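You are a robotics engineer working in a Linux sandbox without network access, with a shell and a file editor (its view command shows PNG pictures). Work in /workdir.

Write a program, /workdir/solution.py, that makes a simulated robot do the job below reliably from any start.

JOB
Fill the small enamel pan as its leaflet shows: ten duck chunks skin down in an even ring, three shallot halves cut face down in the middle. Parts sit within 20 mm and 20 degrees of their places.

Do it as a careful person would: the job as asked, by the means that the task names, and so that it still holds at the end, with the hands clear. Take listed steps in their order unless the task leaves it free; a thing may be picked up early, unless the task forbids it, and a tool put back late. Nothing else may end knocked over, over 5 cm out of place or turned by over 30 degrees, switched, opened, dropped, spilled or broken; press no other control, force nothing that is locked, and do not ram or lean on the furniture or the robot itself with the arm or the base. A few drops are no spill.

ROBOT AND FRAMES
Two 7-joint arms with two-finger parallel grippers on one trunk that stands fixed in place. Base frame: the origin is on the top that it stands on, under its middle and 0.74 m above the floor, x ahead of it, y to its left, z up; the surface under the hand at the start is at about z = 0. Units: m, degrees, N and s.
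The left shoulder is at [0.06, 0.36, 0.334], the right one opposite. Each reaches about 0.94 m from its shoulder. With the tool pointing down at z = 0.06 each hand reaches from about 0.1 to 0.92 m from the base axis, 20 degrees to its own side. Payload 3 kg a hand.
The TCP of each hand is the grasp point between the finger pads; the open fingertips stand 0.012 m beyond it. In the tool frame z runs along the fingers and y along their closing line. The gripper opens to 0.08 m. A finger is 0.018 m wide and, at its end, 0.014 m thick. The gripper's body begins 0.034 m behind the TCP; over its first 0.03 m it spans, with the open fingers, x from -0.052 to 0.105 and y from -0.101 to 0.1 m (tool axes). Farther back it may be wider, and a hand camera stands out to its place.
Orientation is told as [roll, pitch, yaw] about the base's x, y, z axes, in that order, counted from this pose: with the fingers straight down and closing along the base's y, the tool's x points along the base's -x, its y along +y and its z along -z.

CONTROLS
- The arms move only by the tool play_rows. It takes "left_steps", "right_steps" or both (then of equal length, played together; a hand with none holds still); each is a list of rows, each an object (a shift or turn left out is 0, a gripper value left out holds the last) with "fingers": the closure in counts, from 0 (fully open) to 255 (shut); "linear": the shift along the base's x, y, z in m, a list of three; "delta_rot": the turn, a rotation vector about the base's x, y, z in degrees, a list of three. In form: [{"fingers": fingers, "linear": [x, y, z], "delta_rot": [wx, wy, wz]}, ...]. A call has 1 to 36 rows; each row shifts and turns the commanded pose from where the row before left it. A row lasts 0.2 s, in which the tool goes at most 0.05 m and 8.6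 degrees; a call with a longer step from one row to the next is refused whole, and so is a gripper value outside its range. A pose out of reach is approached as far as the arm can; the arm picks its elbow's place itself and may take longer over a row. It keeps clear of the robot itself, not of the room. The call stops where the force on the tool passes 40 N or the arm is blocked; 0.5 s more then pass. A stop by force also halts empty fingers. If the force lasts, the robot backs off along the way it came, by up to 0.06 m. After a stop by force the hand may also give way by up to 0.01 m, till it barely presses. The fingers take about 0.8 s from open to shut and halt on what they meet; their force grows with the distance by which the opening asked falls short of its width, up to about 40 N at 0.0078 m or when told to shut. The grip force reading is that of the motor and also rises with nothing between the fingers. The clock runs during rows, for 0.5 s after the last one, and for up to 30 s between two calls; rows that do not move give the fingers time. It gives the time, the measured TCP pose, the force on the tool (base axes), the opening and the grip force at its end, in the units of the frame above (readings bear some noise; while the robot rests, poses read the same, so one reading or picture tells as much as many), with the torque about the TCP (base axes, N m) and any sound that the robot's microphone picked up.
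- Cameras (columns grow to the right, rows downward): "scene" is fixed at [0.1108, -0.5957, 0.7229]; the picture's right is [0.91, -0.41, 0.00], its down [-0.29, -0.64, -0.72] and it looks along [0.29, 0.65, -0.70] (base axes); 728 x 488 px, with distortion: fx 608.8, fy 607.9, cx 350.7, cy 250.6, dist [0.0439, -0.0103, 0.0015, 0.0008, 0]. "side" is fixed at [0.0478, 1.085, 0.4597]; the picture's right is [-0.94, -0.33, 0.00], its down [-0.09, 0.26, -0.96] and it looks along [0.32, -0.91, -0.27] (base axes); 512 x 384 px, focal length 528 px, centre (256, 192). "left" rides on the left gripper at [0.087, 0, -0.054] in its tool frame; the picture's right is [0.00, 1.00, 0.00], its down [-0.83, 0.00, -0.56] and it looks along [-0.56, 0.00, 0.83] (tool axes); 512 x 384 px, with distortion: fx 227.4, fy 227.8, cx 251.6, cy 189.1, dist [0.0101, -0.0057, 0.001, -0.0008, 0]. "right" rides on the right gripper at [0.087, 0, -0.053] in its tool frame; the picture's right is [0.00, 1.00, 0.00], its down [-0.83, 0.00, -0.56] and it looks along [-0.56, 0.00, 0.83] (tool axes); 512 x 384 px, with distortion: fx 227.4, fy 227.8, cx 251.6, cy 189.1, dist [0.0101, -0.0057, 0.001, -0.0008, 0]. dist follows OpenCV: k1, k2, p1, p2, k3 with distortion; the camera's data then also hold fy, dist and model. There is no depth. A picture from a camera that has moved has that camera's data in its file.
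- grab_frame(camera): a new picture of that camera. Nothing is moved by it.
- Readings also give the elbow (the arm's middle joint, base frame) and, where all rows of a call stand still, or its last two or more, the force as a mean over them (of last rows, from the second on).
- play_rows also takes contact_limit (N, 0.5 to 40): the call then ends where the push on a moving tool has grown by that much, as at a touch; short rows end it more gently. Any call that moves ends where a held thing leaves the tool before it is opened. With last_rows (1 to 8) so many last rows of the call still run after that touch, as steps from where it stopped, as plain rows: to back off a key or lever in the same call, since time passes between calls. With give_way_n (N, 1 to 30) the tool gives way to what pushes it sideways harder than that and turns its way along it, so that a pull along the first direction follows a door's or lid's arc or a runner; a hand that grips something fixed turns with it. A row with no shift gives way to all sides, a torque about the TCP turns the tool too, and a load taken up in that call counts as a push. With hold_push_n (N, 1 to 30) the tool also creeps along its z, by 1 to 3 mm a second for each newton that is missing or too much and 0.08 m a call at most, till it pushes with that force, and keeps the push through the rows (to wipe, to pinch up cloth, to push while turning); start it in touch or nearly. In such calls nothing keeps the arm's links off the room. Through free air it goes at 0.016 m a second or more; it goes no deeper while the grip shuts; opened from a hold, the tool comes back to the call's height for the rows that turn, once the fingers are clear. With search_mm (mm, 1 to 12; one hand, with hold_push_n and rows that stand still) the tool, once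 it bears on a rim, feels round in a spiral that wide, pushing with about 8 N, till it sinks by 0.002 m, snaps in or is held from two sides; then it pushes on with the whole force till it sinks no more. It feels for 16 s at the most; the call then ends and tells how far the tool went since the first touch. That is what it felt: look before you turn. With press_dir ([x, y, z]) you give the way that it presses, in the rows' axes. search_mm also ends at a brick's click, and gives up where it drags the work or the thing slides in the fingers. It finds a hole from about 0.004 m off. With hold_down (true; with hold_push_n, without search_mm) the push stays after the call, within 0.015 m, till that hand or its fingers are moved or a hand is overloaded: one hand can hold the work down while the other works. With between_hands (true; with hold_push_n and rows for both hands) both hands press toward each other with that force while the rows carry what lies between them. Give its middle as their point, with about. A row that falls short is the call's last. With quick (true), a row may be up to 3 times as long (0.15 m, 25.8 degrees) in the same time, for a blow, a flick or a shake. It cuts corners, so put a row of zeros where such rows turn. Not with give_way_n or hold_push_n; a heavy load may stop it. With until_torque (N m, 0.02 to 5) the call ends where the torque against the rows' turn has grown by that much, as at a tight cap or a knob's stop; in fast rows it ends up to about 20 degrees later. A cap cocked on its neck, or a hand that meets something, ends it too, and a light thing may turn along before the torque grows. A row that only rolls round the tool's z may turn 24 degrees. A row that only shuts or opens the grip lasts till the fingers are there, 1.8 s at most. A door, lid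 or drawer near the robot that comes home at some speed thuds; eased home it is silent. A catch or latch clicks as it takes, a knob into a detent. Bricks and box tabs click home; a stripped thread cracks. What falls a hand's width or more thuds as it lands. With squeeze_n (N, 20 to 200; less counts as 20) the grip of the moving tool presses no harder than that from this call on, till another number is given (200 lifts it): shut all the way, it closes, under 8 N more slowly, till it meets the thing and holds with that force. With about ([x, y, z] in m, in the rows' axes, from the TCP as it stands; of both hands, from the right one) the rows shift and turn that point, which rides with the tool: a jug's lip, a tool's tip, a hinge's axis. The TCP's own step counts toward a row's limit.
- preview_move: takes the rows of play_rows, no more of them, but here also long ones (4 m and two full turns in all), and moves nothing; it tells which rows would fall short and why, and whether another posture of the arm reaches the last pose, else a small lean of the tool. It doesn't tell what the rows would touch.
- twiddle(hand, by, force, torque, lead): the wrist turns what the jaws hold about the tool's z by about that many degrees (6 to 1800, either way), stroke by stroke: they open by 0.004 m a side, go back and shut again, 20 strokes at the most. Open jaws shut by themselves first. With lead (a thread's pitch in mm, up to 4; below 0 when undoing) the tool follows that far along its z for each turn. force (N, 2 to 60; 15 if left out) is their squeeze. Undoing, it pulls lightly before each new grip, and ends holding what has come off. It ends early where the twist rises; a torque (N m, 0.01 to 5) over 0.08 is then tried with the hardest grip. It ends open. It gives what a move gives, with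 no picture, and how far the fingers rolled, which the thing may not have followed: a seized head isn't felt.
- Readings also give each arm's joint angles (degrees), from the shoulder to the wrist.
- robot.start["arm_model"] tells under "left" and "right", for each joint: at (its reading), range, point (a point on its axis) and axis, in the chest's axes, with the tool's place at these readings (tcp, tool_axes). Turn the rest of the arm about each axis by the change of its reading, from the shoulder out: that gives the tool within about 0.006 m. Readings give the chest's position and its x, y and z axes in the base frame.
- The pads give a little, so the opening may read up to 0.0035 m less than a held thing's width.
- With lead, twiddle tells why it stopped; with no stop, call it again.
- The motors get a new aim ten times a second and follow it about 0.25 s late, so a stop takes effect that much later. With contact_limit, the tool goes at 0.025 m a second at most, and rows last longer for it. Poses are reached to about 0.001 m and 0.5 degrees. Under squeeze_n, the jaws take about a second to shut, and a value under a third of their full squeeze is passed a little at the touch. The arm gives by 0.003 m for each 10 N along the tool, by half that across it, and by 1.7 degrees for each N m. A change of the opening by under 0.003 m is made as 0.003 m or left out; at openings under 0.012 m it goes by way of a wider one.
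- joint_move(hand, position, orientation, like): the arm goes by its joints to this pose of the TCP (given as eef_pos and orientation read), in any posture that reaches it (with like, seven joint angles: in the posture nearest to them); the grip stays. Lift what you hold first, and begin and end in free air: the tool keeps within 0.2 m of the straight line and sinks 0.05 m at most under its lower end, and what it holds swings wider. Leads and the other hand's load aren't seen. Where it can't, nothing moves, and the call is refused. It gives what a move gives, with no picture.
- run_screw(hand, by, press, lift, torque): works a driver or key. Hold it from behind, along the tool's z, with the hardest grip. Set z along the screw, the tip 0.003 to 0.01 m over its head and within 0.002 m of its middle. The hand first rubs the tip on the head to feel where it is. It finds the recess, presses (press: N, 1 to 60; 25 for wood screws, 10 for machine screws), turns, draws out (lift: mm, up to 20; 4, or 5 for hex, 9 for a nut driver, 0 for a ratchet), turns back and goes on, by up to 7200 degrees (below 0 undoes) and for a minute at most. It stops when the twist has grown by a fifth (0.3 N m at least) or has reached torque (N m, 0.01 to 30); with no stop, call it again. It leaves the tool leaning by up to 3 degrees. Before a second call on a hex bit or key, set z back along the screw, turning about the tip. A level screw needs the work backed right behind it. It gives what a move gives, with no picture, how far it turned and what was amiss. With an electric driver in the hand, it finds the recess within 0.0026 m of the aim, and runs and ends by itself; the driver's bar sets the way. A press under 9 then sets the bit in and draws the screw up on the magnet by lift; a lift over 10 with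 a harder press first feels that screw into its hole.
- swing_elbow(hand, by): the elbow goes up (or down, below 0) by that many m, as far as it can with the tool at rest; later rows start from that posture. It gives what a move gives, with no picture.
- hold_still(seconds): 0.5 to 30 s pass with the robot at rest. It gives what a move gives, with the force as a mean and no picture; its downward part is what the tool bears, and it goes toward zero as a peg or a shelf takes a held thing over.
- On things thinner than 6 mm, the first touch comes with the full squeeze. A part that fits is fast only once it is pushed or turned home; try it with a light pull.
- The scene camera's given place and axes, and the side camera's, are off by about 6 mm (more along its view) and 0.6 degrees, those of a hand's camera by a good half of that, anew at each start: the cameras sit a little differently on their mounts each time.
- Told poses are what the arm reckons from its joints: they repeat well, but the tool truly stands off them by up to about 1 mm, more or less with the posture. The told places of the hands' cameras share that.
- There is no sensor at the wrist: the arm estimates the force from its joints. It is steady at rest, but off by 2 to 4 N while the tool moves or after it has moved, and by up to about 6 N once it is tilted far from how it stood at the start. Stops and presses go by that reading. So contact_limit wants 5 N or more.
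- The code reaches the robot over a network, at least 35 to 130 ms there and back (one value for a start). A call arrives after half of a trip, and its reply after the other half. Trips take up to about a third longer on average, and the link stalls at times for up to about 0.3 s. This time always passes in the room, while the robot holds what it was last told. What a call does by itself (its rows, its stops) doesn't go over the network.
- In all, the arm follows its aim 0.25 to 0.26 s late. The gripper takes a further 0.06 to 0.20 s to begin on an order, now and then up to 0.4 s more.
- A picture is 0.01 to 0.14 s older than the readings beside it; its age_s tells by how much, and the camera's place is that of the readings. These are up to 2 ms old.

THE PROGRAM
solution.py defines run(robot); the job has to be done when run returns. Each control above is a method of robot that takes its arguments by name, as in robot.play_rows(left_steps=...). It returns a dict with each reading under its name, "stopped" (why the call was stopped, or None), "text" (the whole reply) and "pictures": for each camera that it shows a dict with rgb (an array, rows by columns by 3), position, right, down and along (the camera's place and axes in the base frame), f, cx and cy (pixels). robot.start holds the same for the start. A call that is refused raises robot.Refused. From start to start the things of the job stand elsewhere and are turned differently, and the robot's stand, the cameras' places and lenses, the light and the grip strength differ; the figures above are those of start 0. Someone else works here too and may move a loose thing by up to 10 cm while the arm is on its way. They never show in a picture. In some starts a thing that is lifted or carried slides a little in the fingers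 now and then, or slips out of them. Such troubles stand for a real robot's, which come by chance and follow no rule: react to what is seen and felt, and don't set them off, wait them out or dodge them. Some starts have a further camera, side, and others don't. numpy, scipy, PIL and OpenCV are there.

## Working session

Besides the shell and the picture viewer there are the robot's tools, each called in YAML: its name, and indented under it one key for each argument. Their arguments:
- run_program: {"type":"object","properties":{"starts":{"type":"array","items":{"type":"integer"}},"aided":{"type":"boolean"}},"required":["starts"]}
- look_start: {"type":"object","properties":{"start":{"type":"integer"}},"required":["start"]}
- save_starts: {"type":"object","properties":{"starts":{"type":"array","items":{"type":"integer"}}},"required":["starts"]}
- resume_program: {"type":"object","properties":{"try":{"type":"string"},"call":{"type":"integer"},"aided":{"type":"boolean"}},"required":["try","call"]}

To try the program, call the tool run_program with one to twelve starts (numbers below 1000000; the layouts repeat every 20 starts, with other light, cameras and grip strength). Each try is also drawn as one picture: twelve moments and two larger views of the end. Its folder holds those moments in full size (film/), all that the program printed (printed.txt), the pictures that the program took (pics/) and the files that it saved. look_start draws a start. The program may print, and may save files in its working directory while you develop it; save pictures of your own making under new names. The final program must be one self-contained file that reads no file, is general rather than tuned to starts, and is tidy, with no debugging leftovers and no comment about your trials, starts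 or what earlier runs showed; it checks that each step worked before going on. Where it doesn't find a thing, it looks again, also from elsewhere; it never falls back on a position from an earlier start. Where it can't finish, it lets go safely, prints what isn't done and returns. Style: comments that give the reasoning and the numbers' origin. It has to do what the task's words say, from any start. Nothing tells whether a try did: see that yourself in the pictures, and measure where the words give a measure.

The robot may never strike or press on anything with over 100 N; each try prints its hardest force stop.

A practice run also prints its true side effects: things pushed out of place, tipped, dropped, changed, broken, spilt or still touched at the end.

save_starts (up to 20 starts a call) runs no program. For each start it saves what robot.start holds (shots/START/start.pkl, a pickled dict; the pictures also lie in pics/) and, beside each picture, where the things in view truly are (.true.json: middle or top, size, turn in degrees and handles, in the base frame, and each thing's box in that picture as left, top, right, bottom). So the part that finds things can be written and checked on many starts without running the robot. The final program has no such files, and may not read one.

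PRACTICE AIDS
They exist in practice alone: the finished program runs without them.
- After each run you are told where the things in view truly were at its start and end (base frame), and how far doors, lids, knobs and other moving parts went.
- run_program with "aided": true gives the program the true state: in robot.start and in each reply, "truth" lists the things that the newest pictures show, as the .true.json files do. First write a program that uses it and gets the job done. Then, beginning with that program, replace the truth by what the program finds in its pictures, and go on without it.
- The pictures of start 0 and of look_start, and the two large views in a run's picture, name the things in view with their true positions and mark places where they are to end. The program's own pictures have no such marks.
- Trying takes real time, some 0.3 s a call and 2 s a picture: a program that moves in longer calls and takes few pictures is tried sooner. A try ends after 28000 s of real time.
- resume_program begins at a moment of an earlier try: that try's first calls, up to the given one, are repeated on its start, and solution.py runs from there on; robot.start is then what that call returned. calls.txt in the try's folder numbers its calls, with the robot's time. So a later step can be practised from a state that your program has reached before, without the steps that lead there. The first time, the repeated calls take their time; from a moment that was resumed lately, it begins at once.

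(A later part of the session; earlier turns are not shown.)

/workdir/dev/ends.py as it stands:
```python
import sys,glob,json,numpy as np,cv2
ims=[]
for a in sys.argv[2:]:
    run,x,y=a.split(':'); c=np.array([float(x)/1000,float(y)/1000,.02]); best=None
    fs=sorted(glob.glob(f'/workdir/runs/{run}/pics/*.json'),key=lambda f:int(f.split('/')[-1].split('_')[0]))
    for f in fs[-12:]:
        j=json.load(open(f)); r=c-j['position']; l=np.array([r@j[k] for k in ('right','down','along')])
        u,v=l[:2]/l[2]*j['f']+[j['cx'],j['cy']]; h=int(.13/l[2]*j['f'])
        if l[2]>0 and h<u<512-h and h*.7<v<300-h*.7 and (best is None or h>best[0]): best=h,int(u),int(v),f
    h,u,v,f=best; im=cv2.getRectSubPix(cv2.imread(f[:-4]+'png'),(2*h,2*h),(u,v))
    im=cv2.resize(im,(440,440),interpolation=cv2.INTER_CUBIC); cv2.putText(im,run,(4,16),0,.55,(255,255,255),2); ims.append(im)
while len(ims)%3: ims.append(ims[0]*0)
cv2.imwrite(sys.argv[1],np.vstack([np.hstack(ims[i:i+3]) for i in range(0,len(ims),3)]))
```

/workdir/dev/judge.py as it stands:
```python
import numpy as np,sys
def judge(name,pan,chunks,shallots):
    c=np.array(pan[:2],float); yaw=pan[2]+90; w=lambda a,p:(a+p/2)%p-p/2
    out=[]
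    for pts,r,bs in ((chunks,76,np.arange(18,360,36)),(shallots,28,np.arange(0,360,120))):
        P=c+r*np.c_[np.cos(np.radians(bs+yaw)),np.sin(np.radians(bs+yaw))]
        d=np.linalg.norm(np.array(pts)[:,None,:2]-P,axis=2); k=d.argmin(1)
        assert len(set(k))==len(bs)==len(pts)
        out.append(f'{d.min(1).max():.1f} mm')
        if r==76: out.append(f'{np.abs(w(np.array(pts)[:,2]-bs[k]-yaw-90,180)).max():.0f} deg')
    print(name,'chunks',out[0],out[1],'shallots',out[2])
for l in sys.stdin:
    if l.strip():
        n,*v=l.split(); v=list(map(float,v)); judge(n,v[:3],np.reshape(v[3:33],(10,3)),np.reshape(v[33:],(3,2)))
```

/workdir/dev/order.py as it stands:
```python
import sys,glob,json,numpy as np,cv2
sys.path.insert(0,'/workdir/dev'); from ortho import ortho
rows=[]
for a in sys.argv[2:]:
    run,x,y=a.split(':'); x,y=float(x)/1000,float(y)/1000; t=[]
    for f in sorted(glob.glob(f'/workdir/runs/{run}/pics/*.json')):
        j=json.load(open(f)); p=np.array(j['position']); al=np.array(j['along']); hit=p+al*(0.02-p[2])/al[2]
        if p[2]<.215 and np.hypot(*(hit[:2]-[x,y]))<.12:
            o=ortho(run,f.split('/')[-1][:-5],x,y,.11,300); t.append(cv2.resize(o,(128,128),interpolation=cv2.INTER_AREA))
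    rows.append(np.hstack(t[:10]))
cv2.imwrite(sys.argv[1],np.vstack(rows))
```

run_program:
  starts: [233,230,236,237,224,232]

```text
start 233: the program ran to its end; ended at 1376 s after 718 calls; force stops 0; side effects: none; picture: runs/027_start233/film.png
truly, at the start (base frame, m): small enamel pan middle [0.348, -0.002, 0.022], turned -90.0 degrees; smoked duck chunk middle [0.154, 0.234, 0.022], turned 96.0 degrees; smoked duck chunk middle [0.189, 0.181, 0.022], turned -84.0 degrees; smoked duck chunk middle [0.228, 0.232, 0.022], turned 88.0 degrees; smoked duck chunk middle [0.263, 0.178, 0.022], turned 82.0 degrees; smoked duck chunk middle [0.302, 0.229, 0.022], turned -105.0 degrees; smoked duck chunk middle [0.337, 0.175, 0.022], turned 85.0 degrees; smoked duck chunk middle [0.209, -0.221, 0.022], turned 83.0 degrees; smoked duck chunk middle [0.25, -0.172, 0.022], turned -108.0 degrees; smoked duck chunk middle [0.282, -0.227, 0.022], turned 72.0 degrees; smoked duck chunk middle [0.324, -0.178, 0.022], turned 99.0 degrees; halved shallot middle [0.356, -0.233, 0.02], turned 85.0 degrees; halved shallot middle [0.403, -0.172, 0.02], turned 0.0 degrees; halved shallot middle [0.43, -0.24, 0.02], turned -175.0 degrees; duck pan leaflet middle [0.619, -0.013, 0.133], turned -90.0 degrees; wire smoker grid middle [0.397, 0.362, 0.015], turned -90.0 degrees
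truly, at the end (base frame, m): small enamel pan middle [0.348, -0.002, 0.022], turned -90.0 degrees; smoked duck chunk middle [0.307, -0.061, 0.018], turned 144.0 degrees; smoked duck chunk middle [0.418, 0.019, 0.018], turned -72.0 degrees; smoked duck chunk middle [0.28, -0.026, 0.018], turned -72.0 degrees; smoked duck chunk middle [0.393, 0.056, 0.018], turned -36.0 degrees; smoked duck chunk middle [0.304, 0.055, 0.018], turned -143.0 degrees; smoked duck chunk middle [0.389, -0.062, 0.018], turned 36.0 degrees; smoked duck chunk middle [0.418, -0.024, 0.018], turned 72.0 degrees; smoked duck chunk middle [0.28, 0.021, 0.018], turned -108.0 degrees; smoked duck chunk middle [0.345, -0.075, 0.018], turned 180.0 degrees; smoked duck chunk middle [0.346, 0.071, 0.018], turned 0.0 degrees; halved shallot middle [0.337, 0.017, 0.015], turned 148.0 degrees; halved shallot middle [0.371, -0.002, 0.015], turned 0.0 degrees; halved shallot middle [0.334, -0.025, 0.015], turned -175.0 degrees; duck pan leaflet middle [0.619, -0.013, 0.133], turned -90.0 degrees; pasta press leaflet middle [0.619, -0.49, 0.133], turned -90.0 degrees
Looking again: the right hand did not arrive (stopped in row 6 (right hand): the held thing left the tool; the commanded pose is now the measured one).
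Looking again: the right hand did not arrive (stopped in row 4 (right hand): the held thing left the tool; the commanded pose is now the measured one).

start 230: the program ran to its end; ended at 1431 s after 756 calls; force stops 0; side effects: none; picture: runs/027_start230/film.png
truly, at the start (base frame, m): small enamel pan middle [0.308, 0.1, 0.022], turned -91.0 degrees; smoked duck chunk middle [0.182, 0.318, 0.022], turned 98.0 degrees; smoked duck chunk middle [0.219, 0.266, 0.022], turned -82.0 degrees; smoked duck chunk middle [0.256, 0.318, 0.022], turned 90.0 degrees; smoked duck chunk middle [0.293, 0.266, 0.022], turned 84.0 degrees; smoked duck chunk middle [0.33, 0.318, 0.022], turned -103.0 degrees; smoked duck chunk middle [0.367, 0.266, 0.022], turned 87.0 degrees; smoked duck chunk middle [0.122, -0.131, 0.022], turned 89.0 degrees; smoked duck chunk middle [0.157, -0.078, 0.022], turned -101.0 degrees; smoked duck chunk middle [0.196, -0.129, 0.022], turned 79.0 degrees; smoked duck chunk middle [0.231, -0.076, 0.022], turned 106.0 degrees; halved shallot middle [0.269, -0.126, 0.02], turned 92.0 degrees; halved shallot middle [0.305, -0.073, 0.02], turned 142.0 degrees; halved shallot middle [0.368, -0.119, 0.02], turned -40.0 degrees; duck pan leaflet middle [0.584, 0.102, 0.133], turned -88.0 degrees; wire smoker grid middle [0.347, 0.462, 0.015], turned -90.0 degrees
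truly, at the end (base frame, m): small enamel pan middle [0.308, 0.1, 0.022], turned -91.0 degrees; smoked duck chunk middle [0.353, 0.157, 0.018], turned -37.0 degrees; smoked duck chunk middle [0.308, 0.173, 0.018], turned 179.0 degrees; smoked duck chunk middle [0.267, 0.16, 0.018], turned -145.0 degrees; smoked duck chunk middle [0.239, 0.079, 0.018], turned -73.0 degrees; smoked duck chunk middle [0.239, 0.123, 0.018], turned -109.0 degrees; smoked duck chunk middle [0.265, 0.041, 0.018], turned 143.0 degrees; smoked duck chunk middle [0.376, 0.078, 0.018], turned -109.0 degrees; smoked duck chunk middle [0.377, 0.122, 0.018], turned -73.0 degrees; smoked duck chunk middle [0.349, 0.041, 0.018], turned -145.0 degrees; smoked duck chunk middle [0.307, 0.028, 0.018], turned 180.0 degrees; halved shallot middle [0.295, 0.123, 0.015], turned 91.0 degrees; halved shallot middle [0.296, 0.081, 0.015], turned 149.0 degrees; halved shallot middle [0.332, 0.1, 0.015], turned -42.0 degrees; duck pan leaflet middle [0.584, 0.102, 0.133], turned -88.0 degrees; wire smoker grid middle [0.347, 0.462, 0.015], turned -90.0 degrees
Looking again: a shallot is no longer where it was.
Looking again: the hand touched something over a chunk.

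start 236: the program ran to its end; ended at 1208 s after 642 calls; force stops 0; side effects: none; picture: runs/027_start236/film.png
truly, at the start (base frame, m): small enamel pan middle [0.36, 0.1, 0.022], turned -90.0 degrees; smoked duck chunk middle [0.235, 0.318, 0.022], turned 102.0 degrees; smoked duck chunk middle [0.276, 0.269, 0.022], turned -78.0 degrees; smoked duck chunk middle [0.309, 0.323, 0.022], turned 94.0 degrees; smoked duck chunk middle [0.349, 0.274, 0.022], turned 88.0 degrees; smoked duck chunk middle [0.383, 0.328, 0.022], turned -99.0 degrees; smoked duck chunk middle [0.423, 0.279, 0.022], turned 91.0 degrees; smoked duck chunk middle [0.235, -0.124, 0.022], turned 85.0 degrees; smoked duck chunk middle [0.275, -0.074, 0.022], turned -105.0 degrees; smoked duck chunk middle [0.309, -0.128, 0.022], turned 75.0 degrees; smoked duck chunk middle [0.349, -0.077, 0.022], turned 102.0 degrees; halved shallot middle [0.383, -0.131, 0.02], turned 88.0 degrees; halved shallot middle [0.441, -0.077, 0.02], turned -95.0 degrees; halved shallot middle [0.524, -0.146, 0.01], turned 180.0 degrees; duck pan leaflet middle [0.63, 0.101, 0.133], turned -88.0 degrees; narrow walnut board middle [0.348, 0.3, 0.005], turned -86.0 degrees
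truly, at the end (base frame, m): small enamel pan middle [0.36, 0.1, 0.022], turned -90.0 degrees; smoked duck chunk middle [0.318, 0.159, 0.018], turned 36.0 degrees; smoked duck chunk middle [0.291, 0.122, 0.018], turned -108.0 degrees; smoked duck chunk middle [0.36, 0.172, 0.018], turned 0.0 degrees; smoked duck chunk middle [0.401, 0.159, 0.018], turned 144.0 degrees; smoked duck chunk middle [0.291, 0.077, 0.018], turned -72.0 degrees; smoked duck chunk middle [0.359, 0.027, 0.018], turned -180.0 degrees; smoked duck chunk middle [0.428, 0.122, 0.018], turned 108.0 degrees; smoked duck chunk middle [0.404, 0.041, 0.018], turned -144.0 degrees; smoked duck chunk middle [0.428, 0.077, 0.018], turned 72.0 degrees; smoked duck chunk middle [0.317, 0.041, 0.018], turned 144.0 degrees; halved shallot middle [0.384, 0.1, 0.015], turned 87.0 degrees; halved shallot middle [0.348, 0.079, 0.015], turned -95.0 degrees; halved shallot middle [0.345, 0.122, 0.015], turned 149.0 degrees; duck pan leaflet middle [0.63, 0.101, 0.133], turned -88.0 degrees; narrow walnut board middle [0.348, 0.3, 0.005], turned -86.0 degrees
Looking again: the hand touched something over a shallot.

start 237: the program ran to its end; ended at 1337 s after 684 calls; force stops 0; side effects: none; picture: runs/027_start237/film.png
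truly, at the start (base frame, m): small enamel pan middle [0.311, 0.096, 0.022], turned -90.0 degrees; smoked duck chunk middle [0.23, 0.334, 0.022], turned 97.0 degrees; smoked duck chunk middle [0.266, 0.281, 0.022], turned -82.0 degrees; smoked duck chunk middle [0.304, 0.332, 0.022], turned 89.0 degrees; smoked duck chunk middle [0.34, 0.279, 0.022], turned 83.0 degrees; smoked duck chunk middle [0.378, 0.331, 0.022], turned -104.0 degrees; smoked duck chunk middle [0.414, 0.278, 0.022], turned 86.0 degrees; smoked duck chunk middle [0.236, -0.125, 0.022], turned 82.0 degrees; smoked duck chunk middle [0.278, -0.077, 0.022], turned -108.0 degrees; smoked duck chunk middle [0.31, -0.132, 0.022], turned 72.0 degrees; smoked duck chunk middle [0.351, -0.084, 0.022], turned 98.0 degrees; halved shallot middle [0.383, -0.139, 0.02], turned 84.0 degrees; halved shallot middle [0.425, -0.091, 0.02], turned 134.0 degrees; halved shallot middle [0.527, -0.147, 0.01], turned 180.0 degrees; duck pan leaflet middle [0.629, 0.1, 0.133], turned -90.0 degrees; wire smoker grid middle [0.397, 0.462, 0.015], turned -90.0 degrees
truly, at the end (base frame, m): small enamel pan middle [0.311, 0.096, 0.022], turned -90.0 degrees; smoked duck chunk middle [0.354, 0.153, 0.018], turned -36.0 degrees; smoked duck chunk middle [0.243, 0.072, 0.018], turned -71.0 degrees; smoked duck chunk middle [0.269, 0.036, 0.018], turned 144.0 degrees; smoked duck chunk middle [0.31, 0.167, 0.018], turned 0.0 degrees; smoked duck chunk middle [0.241, 0.116, 0.018], turned -107.0 degrees; smoked duck chunk middle [0.38, 0.118, 0.018], turned 109.0 degrees; smoked duck chunk middle [0.268, 0.153, 0.018], turned 37.0 degrees; smoked duck chunk middle [0.381, 0.075, 0.018], turned 72.0 degrees; smoked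 duck chunk middle [0.311, 0.022, 0.018], turned 0.0 degrees; smoked duck chunk middle [0.355, 0.037, 0.018], turned -144.0 degrees; halved shallot middle [0.299, 0.073, 0.015], turned 85.0 degrees; halved shallot middle [0.334, 0.096, 0.015], turned 135.0 degrees; halved shallot middle [0.3, 0.115, 0.015], turned -30.0 degrees; duck pan leaflet middle [0.629, 0.1, 0.133], turned -90.0 degrees; press barrel middle [0.435, -0.26, 0.038], turned -90.0 degrees
Looking again: the hand touched something over a shallot.
Looking again: a chunk is no longer where it was.

start 224: the program ran to its end; ended at 1097 s after 562 calls; force stops 0; side effects: none; picture: runs/027_start224/film.png
truly, at the start (base frame, m): small enamel pan middle [0.362, -0.008, 0.022], turned -89.0 degrees; smoked duck chunk middle [0.175, 0.211, 0.022], turned 103.0 degrees; smoked duck chunk middle [0.216, 0.162, 0.022], turned -77.0 degrees; smoked duck chunk middle [0.249, 0.217, 0.022], turned 95.0 degrees; smoked duck chunk middle [0.29, 0.168, 0.022], turned 89.0 degrees; smoked duck chunk middle [0.322, 0.223, 0.022], turned -98.0 degrees; smoked duck chunk middle [0.364, 0.174, 0.022], turned 91.0 degrees; smoked duck chunk middle [0.249, -0.226, 0.022], turned 87.0 degrees; smoked duck chunk middle [0.286, -0.174, 0.022], turned -103.0 degrees; smoked duck chunk middle [0.323, -0.226, 0.022], turned 77.0 degrees; smoked duck chunk middle [0.36, -0.174, 0.022], turned 104.0 degrees; halved shallot middle [0.397, -0.226, 0.02], turned 90.0 degrees; halved shallot middle [0.434, -0.174, 0.02], turned 140.0 degrees; halved shallot middle [0.466, -0.295, 0.01], turned 90.0 degrees; duck pan leaflet middle [0.629, 0.0, 0.133], turned -90.0 degrees; narrow walnut board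 middle [0.36, -0.2, 0.005], turned -90.0 degrees
truly, at the end (base frame, m): small enamel pan middle [0.362, -0.008, 0.022], turned -89.0 degrees; smoked duck chunk middle [0.295, -0.033, 0.018], turned -71.0 degrees; smoked duck chunk middle [0.293, 0.013, 0.018], turned -107.0 degrees; smoked duck chunk middle [0.406, -0.065, 0.018], turned -143.0 degrees; smoked duck chunk middle [0.432, 0.014, 0.018], turned -71.0 degrees; smoked duck chunk middle [0.431, -0.03, 0.018], turned -107.0 degrees; smoked duck chunk middle [0.318, 0.051, 0.018], turned 37.0 degrees; smoked duck chunk middle [0.404, 0.051, 0.018], turned 145.0 degrees; smoked duck chunk middle [0.32, -0.066, 0.018], turned -35.0 degrees; smoked duck chunk middle [0.362, 0.065, 0.018], turned 1.0 degrees; smoked duck chunk middle [0.365, -0.08, 0.018], turned -179.0 degrees; halved shallot middle [0.349, -0.029, 0.015], turned 91.0 degrees; halved shallot middle [0.386, -0.007, 0.015], turned 141.0 degrees; halved shallot middle [0.351, 0.012, 0.015], turned 91.0 degrees; duck pan leaflet middle [0.629, 0.0, 0.133], turned -90.0 degrees; narrow walnut board middle [0.36, -0.2, 0.005], turned -90.0 degrees

start 232: the program ran to its end; ended at 1244 s after 638 calls; force stops 0; side effects: none; picture: runs/027_start232/film.png
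truly, at the start (base frame, m): small enamel pan middle [0.344, -0.051, 0.022], turned -88.0 degrees; smoked duck chunk middle [0.241, 0.171, 0.022], turned 101.0 degrees; smoked duck chunk middle [0.28, 0.12, 0.022], turned -79.0 degrees; smoked duck chunk middle [0.315, 0.174, 0.022], turned 93.0 degrees; smoked duck chunk middle [0.354, 0.123, 0.022], turned 86.0 degrees; smoked duck chunk middle [0.389, 0.176, 0.022], turned -100.0 degrees; smoked duck chunk middle [0.428, 0.126, 0.022], turned 89.0 degrees; smoked duck chunk middle [0.249, -0.276, 0.022], turned 87.0 degrees; smoked duck chunk middle [0.286, -0.224, 0.022], turned -103.0 degrees; smoked duck chunk middle [0.323, -0.276, 0.022], turned 77.0 degrees; smoked duck chunk middle [0.36, -0.224, 0.022], turned 104.0 degrees; halved shallot middle [0.397, -0.276, 0.02], turned 90.0 degrees; halved shallot middle [0.434, -0.224, 0.02], turned 140.0 degrees; halved shallot middle [0.446, -0.335, 0.01], turned -60.0 degrees; press barrel middle [0.435, -0.41, 0.038], turned -90.0 degrees; narrow walnut board middle [0.36, -0.25, 0.005], turned -90.0 degrees
truly, at the end (base frame, m): small enamel pan middle [0.344, -0.051, 0.022], turned -88.0 degrees; smoked duck chunk middle [0.304, -0.111, 0.018], turned 146.0 degrees; smoked duck chunk middle [0.299, 0.006, 0.018], turned -142.0 degrees; smoked duck chunk middle [0.412, -0.026, 0.018], turned 110.0 degrees; smoked duck chunk middle [0.348, -0.123, 0.018], turned -178.0 degrees; smoked duck chunk middle [0.413, -0.073, 0.018], turned -106.0 degrees; smoked duck chunk middle [0.384, 0.009, 0.018], turned 146.0 degrees; smoked duck chunk middle [0.275, -0.075, 0.018], turned 110.0 degrees; smoked duck chunk middle [0.274, -0.031, 0.018], turned -106.0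 degrees; smoked duck chunk middle [0.39, -0.108, 0.018], turned -142.0 degrees; smoked duck chunk middle [0.341, 0.022, 0.018], turned 1.0 degrees; halved shallot middle [0.331, -0.03, 0.015], turned 92.0 degrees; halved shallot middle [0.369, -0.05, 0.015], turned 141.0 degrees; halved shallot middle [0.33, -0.073, 0.015], turned 47.0 degrees; press barrel middle [0.435, -0.41, 0.038], turned -90.0 degrees; narrow walnut board middle [0.36, -0.25, 0.005], turned -90.0 degrees
Looking again: the fingers closed to 0.000 m on a chunk.
```

```bash
cd /workdir; python3 dev/judge.py <<'E'
233 348 -2 -90 307 -61 144 418 19 -72 280 -26 -72 393 56 -36 304 55 -143 389 -62 36 418 -24 72 280 21 -108 345 -75 180 346 71 0 337 17 371 -2 334 -25
230 308 100 -91 353 157 -37 308 173 179 267 160 -145 239 79 -73 239 123 -109 265 41 143 376 78 -109 377 122 -73 349 41 -145 307 28 180 295 123 296 81 332 100
236 360 100 -90 318 159 36 291 122 -108 360 172 0 401 159 144 291 77 -72 359 27 -180 428 122 108 404 41 -144 428 77 72 317 41 144 384 100 348 79 345 122
237 311 96 -90 354 153 -36 243 72 -71 269 36 144 310 167 0 241 116 -107 380 118 109 268 153 37 381 75 72 311 22 0 355 37 -144 299 73 334 96 300 115
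224 362 -8 -89 295 -33 -71 293 13 -107 406 -65 -143 432 14 -71 431 -30 -107 318 51 37 404 51 145 320 -66 -35 362 65 1 365 -80 -179 349 -29 386 -7 351 12
232 344 -51 -88 304 -111 146 299 6 -142 412 -26 110 348 -123 -178 413 -73 -106 384 9 146 275 -75 110 274 -31 -106 390 -108 -142 341 22 1 331 -30 369 -50 330 -73
E
```

```text
233 chunks 4.5 mm 1 deg shallots 6.0 mm
230 chunks 4.7 mm 1 deg shallots 5.6 mm
236 chunks 4.5 mm 0 deg shallots 4.0 mm
237 chunks 5.1 mm 1 deg shallots 6.0 mm
224 chunks 4.9 mm 0 deg shallots 5.3 mm
232 chunks 4.2 mm 1 deg shallots 3.3 mm
```

run_program:
  starts: [221,228,231,235,238,222]

```text
start 221: the program ran to its end; ended at 1346 s after 697 calls; force stops 0; side effects: none; picture: runs/028_start221/film.png
truly, at the start (base frame, m): small enamel pan middle [0.36, 0.007, 0.022], turned -90.0 degrees; smoked duck chunk middle [0.237, 0.226, 0.022], turned 100.0 degrees; smoked duck chunk middle [0.275, 0.176, 0.022], turned -80.0 degrees; smoked duck chunk middle [0.311, 0.229, 0.022], turned 92.0 degrees; smoked duck chunk middle [0.349, 0.178, 0.022], turned 86.0 degrees; smoked duck chunk middle [0.385, 0.231, 0.022], turned -101.0 degrees; smoked duck chunk middle [0.423, 0.18, 0.022], turned 89.0 degrees; smoked duck chunk middle [0.249, -0.226, 0.022], turned 87.0 degrees; smoked duck chunk middle [0.286, -0.174, 0.022], turned -103.0 degrees; smoked duck chunk middle [0.323, -0.226, 0.022], turned 77.0 degrees; smoked duck chunk middle [0.36, -0.174, 0.022], turned 104.0 degrees; halved shallot middle [0.397, -0.226, 0.02], turned 90.0 degrees; halved shallot middle [0.434, -0.174, 0.02], turned 140.0 degrees; halved shallot middle [0.422, -0.293, 0.01], turned 99.0 degrees; duck pan leaflet middle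 [0.635, 0.014, 0.133], turned -89.0 degrees; press barrel middle [0.435, -0.36, 0.038], turned -90.0 degrees
truly, at the end (base frame, m): small enamel pan middle [0.36, 0.007, 0.022], turned -90.0 degrees; smoked duck chunk middle [0.291, 0.027, 0.018], turned -109.0 degrees; smoked duck chunk middle [0.316, 0.064, 0.018], turned -144.0 degrees; smoked duck chunk middle [0.403, -0.052, 0.018], turned -144.0 degrees; smoked duck chunk middle [0.292, -0.016, 0.018], turned 108.0 degrees; smoked duck chunk middle [0.316, -0.05, 0.018], turned 144.0 degrees; smoked duck chunk middle [0.361, 0.079, 0.018], turned -180.0 degrees; smoked duck chunk middle [0.429, -0.018, 0.018], turned -108.0 degrees; smoked duck chunk middle [0.43, 0.029, 0.018], turned -72.0 degrees; smoked duck chunk middle [0.403, 0.066, 0.018], turned -36.0 degrees; smoked duck chunk middle [0.359, -0.066, 0.018], turned 0.0 degrees; halved shallot middle [0.347, -0.016, 0.015], turned 90.0 degrees; halved shallot middle [0.384, 0.005, 0.015], turned 140.0 degrees; halved shallot middle [0.348, 0.026, 0.015], turned 149.0 degrees; duck pan leaflet middle [0.635, 0.014, 0.133], turned -89.0 degrees; press barrel middle [0.435, -0.36, 0.038], turned -90.0 degrees
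Looking again: a chunk could not be set down as planned.
Looking again: a chunk is no longer where it was.

start 228: the program ran to its end; ended at 1111 s after 569 calls; force stops 0; side effects: none; picture: runs/028_start228/film.png
truly, at the start (base frame, m): small enamel pan middle [0.362, 0.105, 0.022], turned -89.0 degrees; smoked duck chunk middle [0.214, 0.332, 0.022], turned 98.0 degrees; smoked duck chunk middle [0.25, 0.279, 0.022], turned -82.0 degrees; smoked duck chunk middle [0.288, 0.331, 0.022], turned 90.0 degrees; smoked duck chunk middle [0.324, 0.278, 0.022], turned 83.0 degrees; smoked duck chunk middle [0.362, 0.33, 0.022], turned -103.0 degrees; smoked duck chunk middle [0.398, 0.277, 0.022], turned 86.0 degrees; smoked duck chunk middle [0.218, -0.138, 0.022], turned 86.0 degrees; smoked duck chunk middle [0.257, -0.088, 0.022], turned -104.0 degrees; smoked duck chunk middle [0.292, -0.141, 0.022], turned 76.0 degrees; smoked duck chunk middle [0.331, -0.09, 0.022], turned 102.0 degrees; halved shallot middle [0.366, -0.143, 0.02], turned 88.0 degrees; halved shallot middle [0.405, -0.092, 0.02], turned 138.0 degrees; halved shallot middle [0.44, -0.183, 0.016], turned 82.0 degrees; duck pan leaflet middle [0.631, 0.071, 0.133], turned -92.0 degrees; wire smoker grid middle [0.397, 0.462, 0.015], turned -90.0 degrees
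truly, at the end (base frame, m): small enamel pan middle [0.362, 0.105, 0.022], turned -89.0 degrees; smoked duck chunk middle [0.432, 0.082, 0.018], turned 73.0 degrees; smoked duck chunk middle [0.432, 0.126, 0.018], turned -71.0 degrees; smoked duck chunk middle [0.294, 0.081, 0.018], turned -72.0 degrees; smoked duck chunk middle [0.36, 0.177, 0.018], turned 1.0 degrees; smoked duck chunk middle [0.406, 0.163, 0.018], turned -35.0 degrees; smoked duck chunk middle [0.364, 0.031, 0.018], turned -180.0 degrees; smoked duck chunk middle [0.292, 0.125, 0.018], turned -108.0 degrees; smoked duck chunk middle [0.319, 0.046, 0.018], turned 145.0 degrees; smoked duck chunk middle [0.319, 0.163, 0.018], turned 36.0 degrees; smoked duck chunk middle [0.405, 0.045, 0.018], turned 36.0 degrees; halved shallot middle [0.351, 0.124, 0.015], turned 134.0 degrees; halved shallot middle [0.387, 0.103, 0.015], turned 137.0 degrees; halved shallot middle [0.351, 0.085, 0.015], turned 81.0 degrees; duck pan leaflet middle [0.631, 0.071, 0.133], turned -92.0 degrees; wire smoker grid middle [0.397, 0.462, 0.015], turned -90.0 degrees

start 231: the program ran to its end; ended at 1221 s after 624 calls; force stops 0; side effects: none; picture: runs/028_start231/film.png
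truly, at the start (base frame, m): small enamel pan middle [0.31, 0.0, 0.022], turned -90.0 degrees; smoked duck chunk middle [0.18, 0.228, 0.022], turned 97.0 degrees; smoked duck chunk middle [0.215, 0.175, 0.022], turned -83.0 degrees; smoked duck chunk middle [0.254, 0.226, 0.022], turned 89.0 degrees; smoked duck chunk middle [0.289, 0.173, 0.022], turned 82.0 degrees; smoked duck chunk middle [0.328, 0.224, 0.022], turned -104.0 degrees; smoked duck chunk middle [0.363, 0.171, 0.022], turned 85.0 degrees; smoked duck chunk middle [0.199, -0.22, 0.022], turned 86.0 degrees; smoked duck chunk middle [0.237, -0.169, 0.022], turned -104.0 degrees; smoked duck chunk middle [0.272, -0.222, 0.022], turned 76.0 degrees; smoked duck chunk middle [0.311, -0.171, 0.022], turned 103.0 degrees; halved shallot middle [0.329, -0.234, 0.02], turned 31.0 degrees; halved shallot middle [0.385, -0.172, 0.02], turned 139.0 degrees; halved shallot middle [0.414, -0.282, 0.01], turned -46.0 degrees; duck pan leaflet middle [0.584, -0.04, 0.133], turned -91.0 degrees; press barrel middle [0.385, -0.36, 0.038], turned -90.0 degrees
truly, at the end (base frame, m): small enamel pan middle [0.31, 0.0, 0.022], turned -90.0 degrees; smoked duck chunk middle [0.352, -0.06, 0.018], turned -143.0 degrees; smoked duck chunk middle [0.268, 0.059, 0.018], turned -144.0 degrees; smoked duck chunk middle [0.353, 0.057, 0.018], turned -36.0 degrees; smoked duck chunk middle [0.309, -0.073, 0.018], turned 0.0 degrees; smoked duck chunk middle [0.241, 0.022, 0.018], turned -108.0 degrees; smoked duck chunk middle [0.309, 0.073, 0.018], turned -179.0 degrees; smoked duck chunk middle [0.24, -0.021, 0.018], turned -72.0 degrees; smoked duck chunk middle [0.379, -0.022, 0.018], turned -108.0 degrees; smoked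 duck chunk middle [0.378, 0.023, 0.018], turned 109.0 degrees; smoked duck chunk middle [0.269, -0.06, 0.018], turned 144.0 degrees; halved shallot middle [0.336, 0.001, 0.015], turned 31.0 degrees; halved shallot middle [0.298, -0.022, 0.015], turned 139.0 degrees; halved shallot middle [0.298, 0.02, 0.015], turned -31.0 degrees; duck pan leaflet middle [0.584, -0.04, 0.133], turned -91.0 degrees; press barrel middle [0.385, -0.36, 0.038], turned -90.0 degrees
Looking again: a chunk is no longer where it was.

start 235: the program ran to its end; ended at 1237 s after 635 calls; force stops 0; side effects: none; picture: runs/028_start235/film.png
truly, at the start (base frame, m): small enamel pan middle [0.365, -0.004, 0.022], turned -91.0 degrees; smoked duck chunk middle [0.239, 0.232, 0.022], turned 100.0 degrees; smoked duck chunk middle [0.277, 0.181, 0.022], turned -80.0 degrees; smoked duck chunk middle [0.313, 0.234, 0.022], turned 91.0 degrees; smoked duck chunk middle [0.351, 0.182, 0.022], turned 85.0 degrees; smoked duck chunk middle [0.387, 0.235, 0.022], turned -101.0 degrees; smoked duck chunk middle [0.425, 0.184, 0.022], turned 88.0 degrees; smoked duck chunk middle [0.249, -0.226, 0.022], turned 87.0 degrees; smoked duck chunk middle [0.286, -0.174, 0.022], turned -103.0 degrees; smoked duck chunk middle [0.323, -0.226, 0.022], turned 77.0 degrees; smoked duck chunk middle [0.36, -0.174, 0.022], turned 104.0 degrees; halved shallot middle [0.397, -0.226, 0.02], turned 90.0 degrees; halved shallot middle [0.434, -0.174, 0.02], turned 140.0 degrees; halved shallot middle [0.472, -0.295, 0.01], turned -130.0 degrees; duck pan leaflet middle [0.629, 0.0, 0.133], turned -90.0 degrees; pasta press leaflet middle [0.619, -0.49, 0.133], turned -90.0 degrees
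truly, at the end (base frame, m): small enamel pan middle [0.365, -0.004, 0.022], turned -91.0 degrees; smoked duck chunk middle [0.433, -0.026, 0.018], turned 72.0 degrees; smoked duck chunk middle [0.295, 0.019, 0.018], turned 71.0 degrees; smoked duck chunk middle [0.322, -0.062, 0.018], turned -36.0 degrees; smoked duck chunk middle [0.321, 0.055, 0.018], turned 35.0 degrees; smoked duck chunk middle [0.406, -0.062, 0.018], turned 35.0 degrees; smoked duck chunk middle [0.364, -0.076, 0.018], turned 179.0 degrees; smoked duck chunk middle [0.295, -0.026, 0.018], turned 107.0 degrees; smoked duck chunk middle [0.434, 0.017, 0.018], turned -72.0 degrees; smoked duck chunk middle [0.409, 0.053, 0.018], turned 144.0 degrees; smoked duck chunk middle [0.368, 0.069, 0.018], turned 0.0 degrees; halved shallot middle [0.35, -0.025, 0.015], turned 90.0 degrees; halved shallot middle [0.389, -0.004, 0.015], turned 140.0 degrees; halved shallot middle [0.352, 0.018, 0.015], turned 65.0 degrees; duck pan leaflet middle [0.629, 0.0, 0.133], turned -90.0 degrees; pasta press leaflet middle [0.619, -0.49, 0.133], turned -90.0 degrees
Looking again: a chunk is no longer where it was.

start 238: the program ran to its end; ended at 1103 s after 563 calls; force stops 0; side effects: none; picture: runs/028_start238/film.png
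truly, at the start (base frame, m): small enamel pan middle [0.252, 0.011, 0.022], turned -90.0 degrees; smoked duck chunk middle [0.199, 0.226, 0.022], turned 99.0 degrees; smoked duck chunk middle [0.236, 0.174, 0.022], turned -81.0 degrees; smoked duck chunk middle [0.273, 0.226, 0.022], turned 90.0 degrees; smoked duck chunk middle [0.31, 0.174, 0.022], turned 84.0 degrees; smoked duck chunk middle [0.347, 0.226, 0.022], turned -102.0 degrees; smoked duck chunk middle [0.384, 0.174, 0.022], turned 87.0 degrees; smoked duck chunk middle [0.188, -0.247, 0.022], turned 93.0 degrees; smoked duck chunk middle [0.22, -0.192, 0.022], turned -98.0 degrees; smoked duck chunk middle [0.262, -0.241, 0.022], turned 83.0 degrees; smoked duck chunk middle [0.294, -0.185, 0.022], turned 109.0 degrees; halved shallot middle [0.335, -0.234, 0.02], turned 95.0 degrees; halved shallot middle [0.367, -0.179, 0.02], turned 145.0 degrees; halved shallot middle [0.409, -0.227, 0.02], turned -165.0 degrees; duck pan leaflet middle [0.578, 0.039, 0.133], turned -90.0 degrees; narrow walnut board middle [0.31, 0.2, 0.005], turned -90.0 degrees
truly, at the end (base frame, m): small enamel pan middle [0.252, 0.011, 0.022], turned -90.0 degrees; smoked duck chunk middle [0.295, 0.07, 0.018], turned -36.0 degrees; smoked duck chunk middle [0.184, -0.011, 0.018], turned -71.0 degrees; smoked duck chunk middle [0.321, 0.034, 0.018], turned -72.0 degrees; smoked duck chunk middle [0.321, -0.013, 0.018], turned 72.0 degrees; smoked duck chunk middle [0.183, 0.034, 0.018], turned 72.0 degrees; smoked duck chunk middle [0.295, -0.048, 0.018], turned 36.0 degrees; smoked duck chunk middle [0.209, -0.047, 0.018], turned -36.0 degrees; smoked duck chunk middle [0.254, -0.062, 0.018], turned -180.0 degrees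; smoked duck chunk middle [0.209, 0.069, 0.018], turned -144.0 degrees; smoked duck chunk middle [0.252, 0.084, 0.018], turned 0.0 degrees; halved shallot middle [0.24, 0.032, 0.015], turned 154.0 degrees; halved shallot middle [0.239, -0.01, 0.015], turned 145.0 degrees; halved shallot middle [0.276, 0.011, 0.015], turned -165.0 degrees; duck pan leaflet middle [0.578, 0.039, 0.133], turned -90.0 degrees; narrow walnut board middle [0.31, 0.2, 0.005], turned -90.0 degrees

start 222: the program ran to its end; ended at 1114 s after 554 calls; force stops 0; side effects: none; picture: runs/028_start222/film.png
truly, at the start (base frame, m): small enamel pan middle [0.316, 0.106, 0.022], turned -90.0 degrees; smoked duck chunk middle [0.232, 0.333, 0.022], turned 97.0 degrees; smoked duck chunk middle [0.267, 0.28, 0.022], turned -83.0 degrees; smoked duck chunk middle [0.306, 0.331, 0.022], turned 89.0 degrees; smoked duck chunk middle [0.341, 0.278, 0.022], turned 82.0 degrees; smoked duck chunk middle [0.38, 0.329, 0.022], turned -104.0 degrees; smoked duck chunk middle [0.415, 0.276, 0.022], turned 85.0 degrees; smoked duck chunk middle [0.251, -0.115, 0.022], turned 85.0 degrees; smoked duck chunk middle [0.29, -0.064, 0.022], turned -105.0 degrees; smoked duck chunk middle [0.325, -0.117, 0.022], turned 75.0 degrees; smoked duck chunk middle [0.364, -0.066, 0.022], turned 102.0 degrees; halved shallot middle [0.399, -0.12, 0.02], turned 88.0 degrees; halved shallot middle [0.437, -0.069, 0.02], turned 138.0 degrees; halved shallot middle [0.391, -0.19, 0.01], turned 166.0 degrees; duck pan leaflet middle [0.633, 0.058, 0.133], turned -92.0 degrees; wire smoker grid middle [0.397, 0.462, 0.015], turned -90.0 degrees
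truly, at the end (base frame, m): small enamel pan middle [0.316, 0.106, 0.022], turned -90.0 degrees; smoked duck chunk middle [0.247, 0.128, 0.018], turned 72.0 degrees; smoked duck chunk middle [0.249, 0.081, 0.018], turned -71.0 degrees; smoked duck chunk middle [0.385, 0.084, 0.018], turned 73.0 degrees; smoked duck chunk middle [0.272, 0.165, 0.018], turned 37.0 degrees; smoked duck chunk middle [0.275, 0.047, 0.018], turned -36.0 degrees; smoked duck chunk middle [0.384, 0.13, 0.018], turned 109.0 degrees; smoked duck chunk middle [0.359, 0.048, 0.018], turned 36.0 degrees; smoked duck chunk middle [0.359, 0.166, 0.018], turned -36.0 degrees; smoked duck chunk middle [0.319, 0.035, 0.018], turned 0.0 degrees; smoked duck chunk middle [0.317, 0.179, 0.018], turned 1.0 degrees; halved shallot middle [0.305, 0.085, 0.015], turned 89.0 degrees; halved shallot middle [0.34, 0.107, 0.015], turned 139.0 degrees; halved shallot middle [0.305, 0.127, 0.015], turned -164.0 degrees; duck pan leaflet middle [0.633, 0.058, 0.133], turned -92.0 degrees; wire smoker grid middle [0.397, 0.462, 0.015], turned -90.0 degrees
```

```bash
cd /workdir; python3 dev/judge.py <<'E'
221 360 7 -90 291 27 -109 316 64 -144 403 -52 -144 292 -16 108 316 -50 144 361 79 -180 429 -18 -108 430 29 -72 403 66 -36 359 -66 0 347 -16 384 5 348 26
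228 362 105 -89 432 82 73 432 126 -71 294 81 -72 360 177 1 406 163 -35 364 31 -180 292 125 -108 319 46 145 319 163 36 405 45 36 351 124 387 103 351 85
231 310 0 -90 352 -60 -143 268 59 -144 353 57 -36 309 -73 0 241 22 -108 309 73 -179 240 -21 -72 379 -22 -108 378 23 109 269 -60 144 336 1 298 -22 298 20
235 365 -4 -91 433 -26 72 295 19 71 322 -62 -36 321 55 35 406 -62 35 364 -76 179 295 -26 107 434 17 -72 409 53 144 368 69 0 350 -25 389 -4 352 18
238 252 11 -90 295 70 -36 184 -11 -71 321 34 -72 321 -13 72 183 34 72 295 -48 36 209 -47 -36 254 -62 -180 209 69 -144 252 84 0 240 32 239 -10 276 11
222 316 106 -90 247 128 72 249 81 -71 385 84 73 272 165 37 275 47 -36 384 130 109 359 48 36 359 166 -36 319 35 0 317 179 1 305 85 340 107 305 127
E
R="027_start233:348:-2 027_start230:308:100 027_start236:360:100 027_start237:311:96 027_start224:362:-8 027_start232:344:-51 028_start221:360:7 028_start228:362:105 028_start231:310:0 028_start235:365:-4 028_start238:252:11 028_start222:316:106"
python3 dev/ends.py /tmp/ends028.png $R; python3 dev/order.py /tmp/orderC.png $R
cmp solution.py runs/028_start222/solution.py && cmp solution.py runs/027_start233/solution.py && echo "final file is the one tried"; grep -n -E "open\(['\"]|pickle|truth|print\(" solution.py; grep -n '#' solution.py | grep -i -E 'start|trial|tries|run[s ]|earlier|test'; cat runs/02[78]_*/printed.txt | cut -c1-70 | sort | uniq -c
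```

```text
221 chunks 4.8 mm 1 deg shallots 5.6 mm
228 chunks 4.3 mm 1 deg shallots 6.1 mm
231 chunks 4.8 mm 1 deg shallots 4.7 mm
235 chunks 5.0 mm 1 deg shallots 4.0 mm
238 chunks 4.5 mm 1 deg shallots 4.0 mm
222 chunks 5.8 mm 1 deg shallots 4.4 mm
final file is the one tried
1208:                print(f"Looking again: {setback}.")
1221:        print(f"Not done: {setback}.")
1223:        print(f"Not done: {count} of the {WANTED[kind]} {kind} places in the pan are not seen to be filled.")
357:# Half sizes. A chunk's axes run along it, across it and from its skin to its meat; a shallot half's
358:# last axis runs from its cut face to its dome.
      1 Looking again: a chunk could not be set down as planned.
      4 Looking again: a chunk is no longer where it was.
      1 Looking again: a shallot is no longer where it was.
      1 Looking again: the fingers closed to 0.000 m on a chunk.
      1 Looking again: the hand touched something over a chunk.
      2 Looking again: the hand touched something over a shallot.
      1 Looking again: the right hand did not arrive (stopped in row 4 (right 
      1 Looking again: the right hand did not arrive (stopped in row 6 (right 
```

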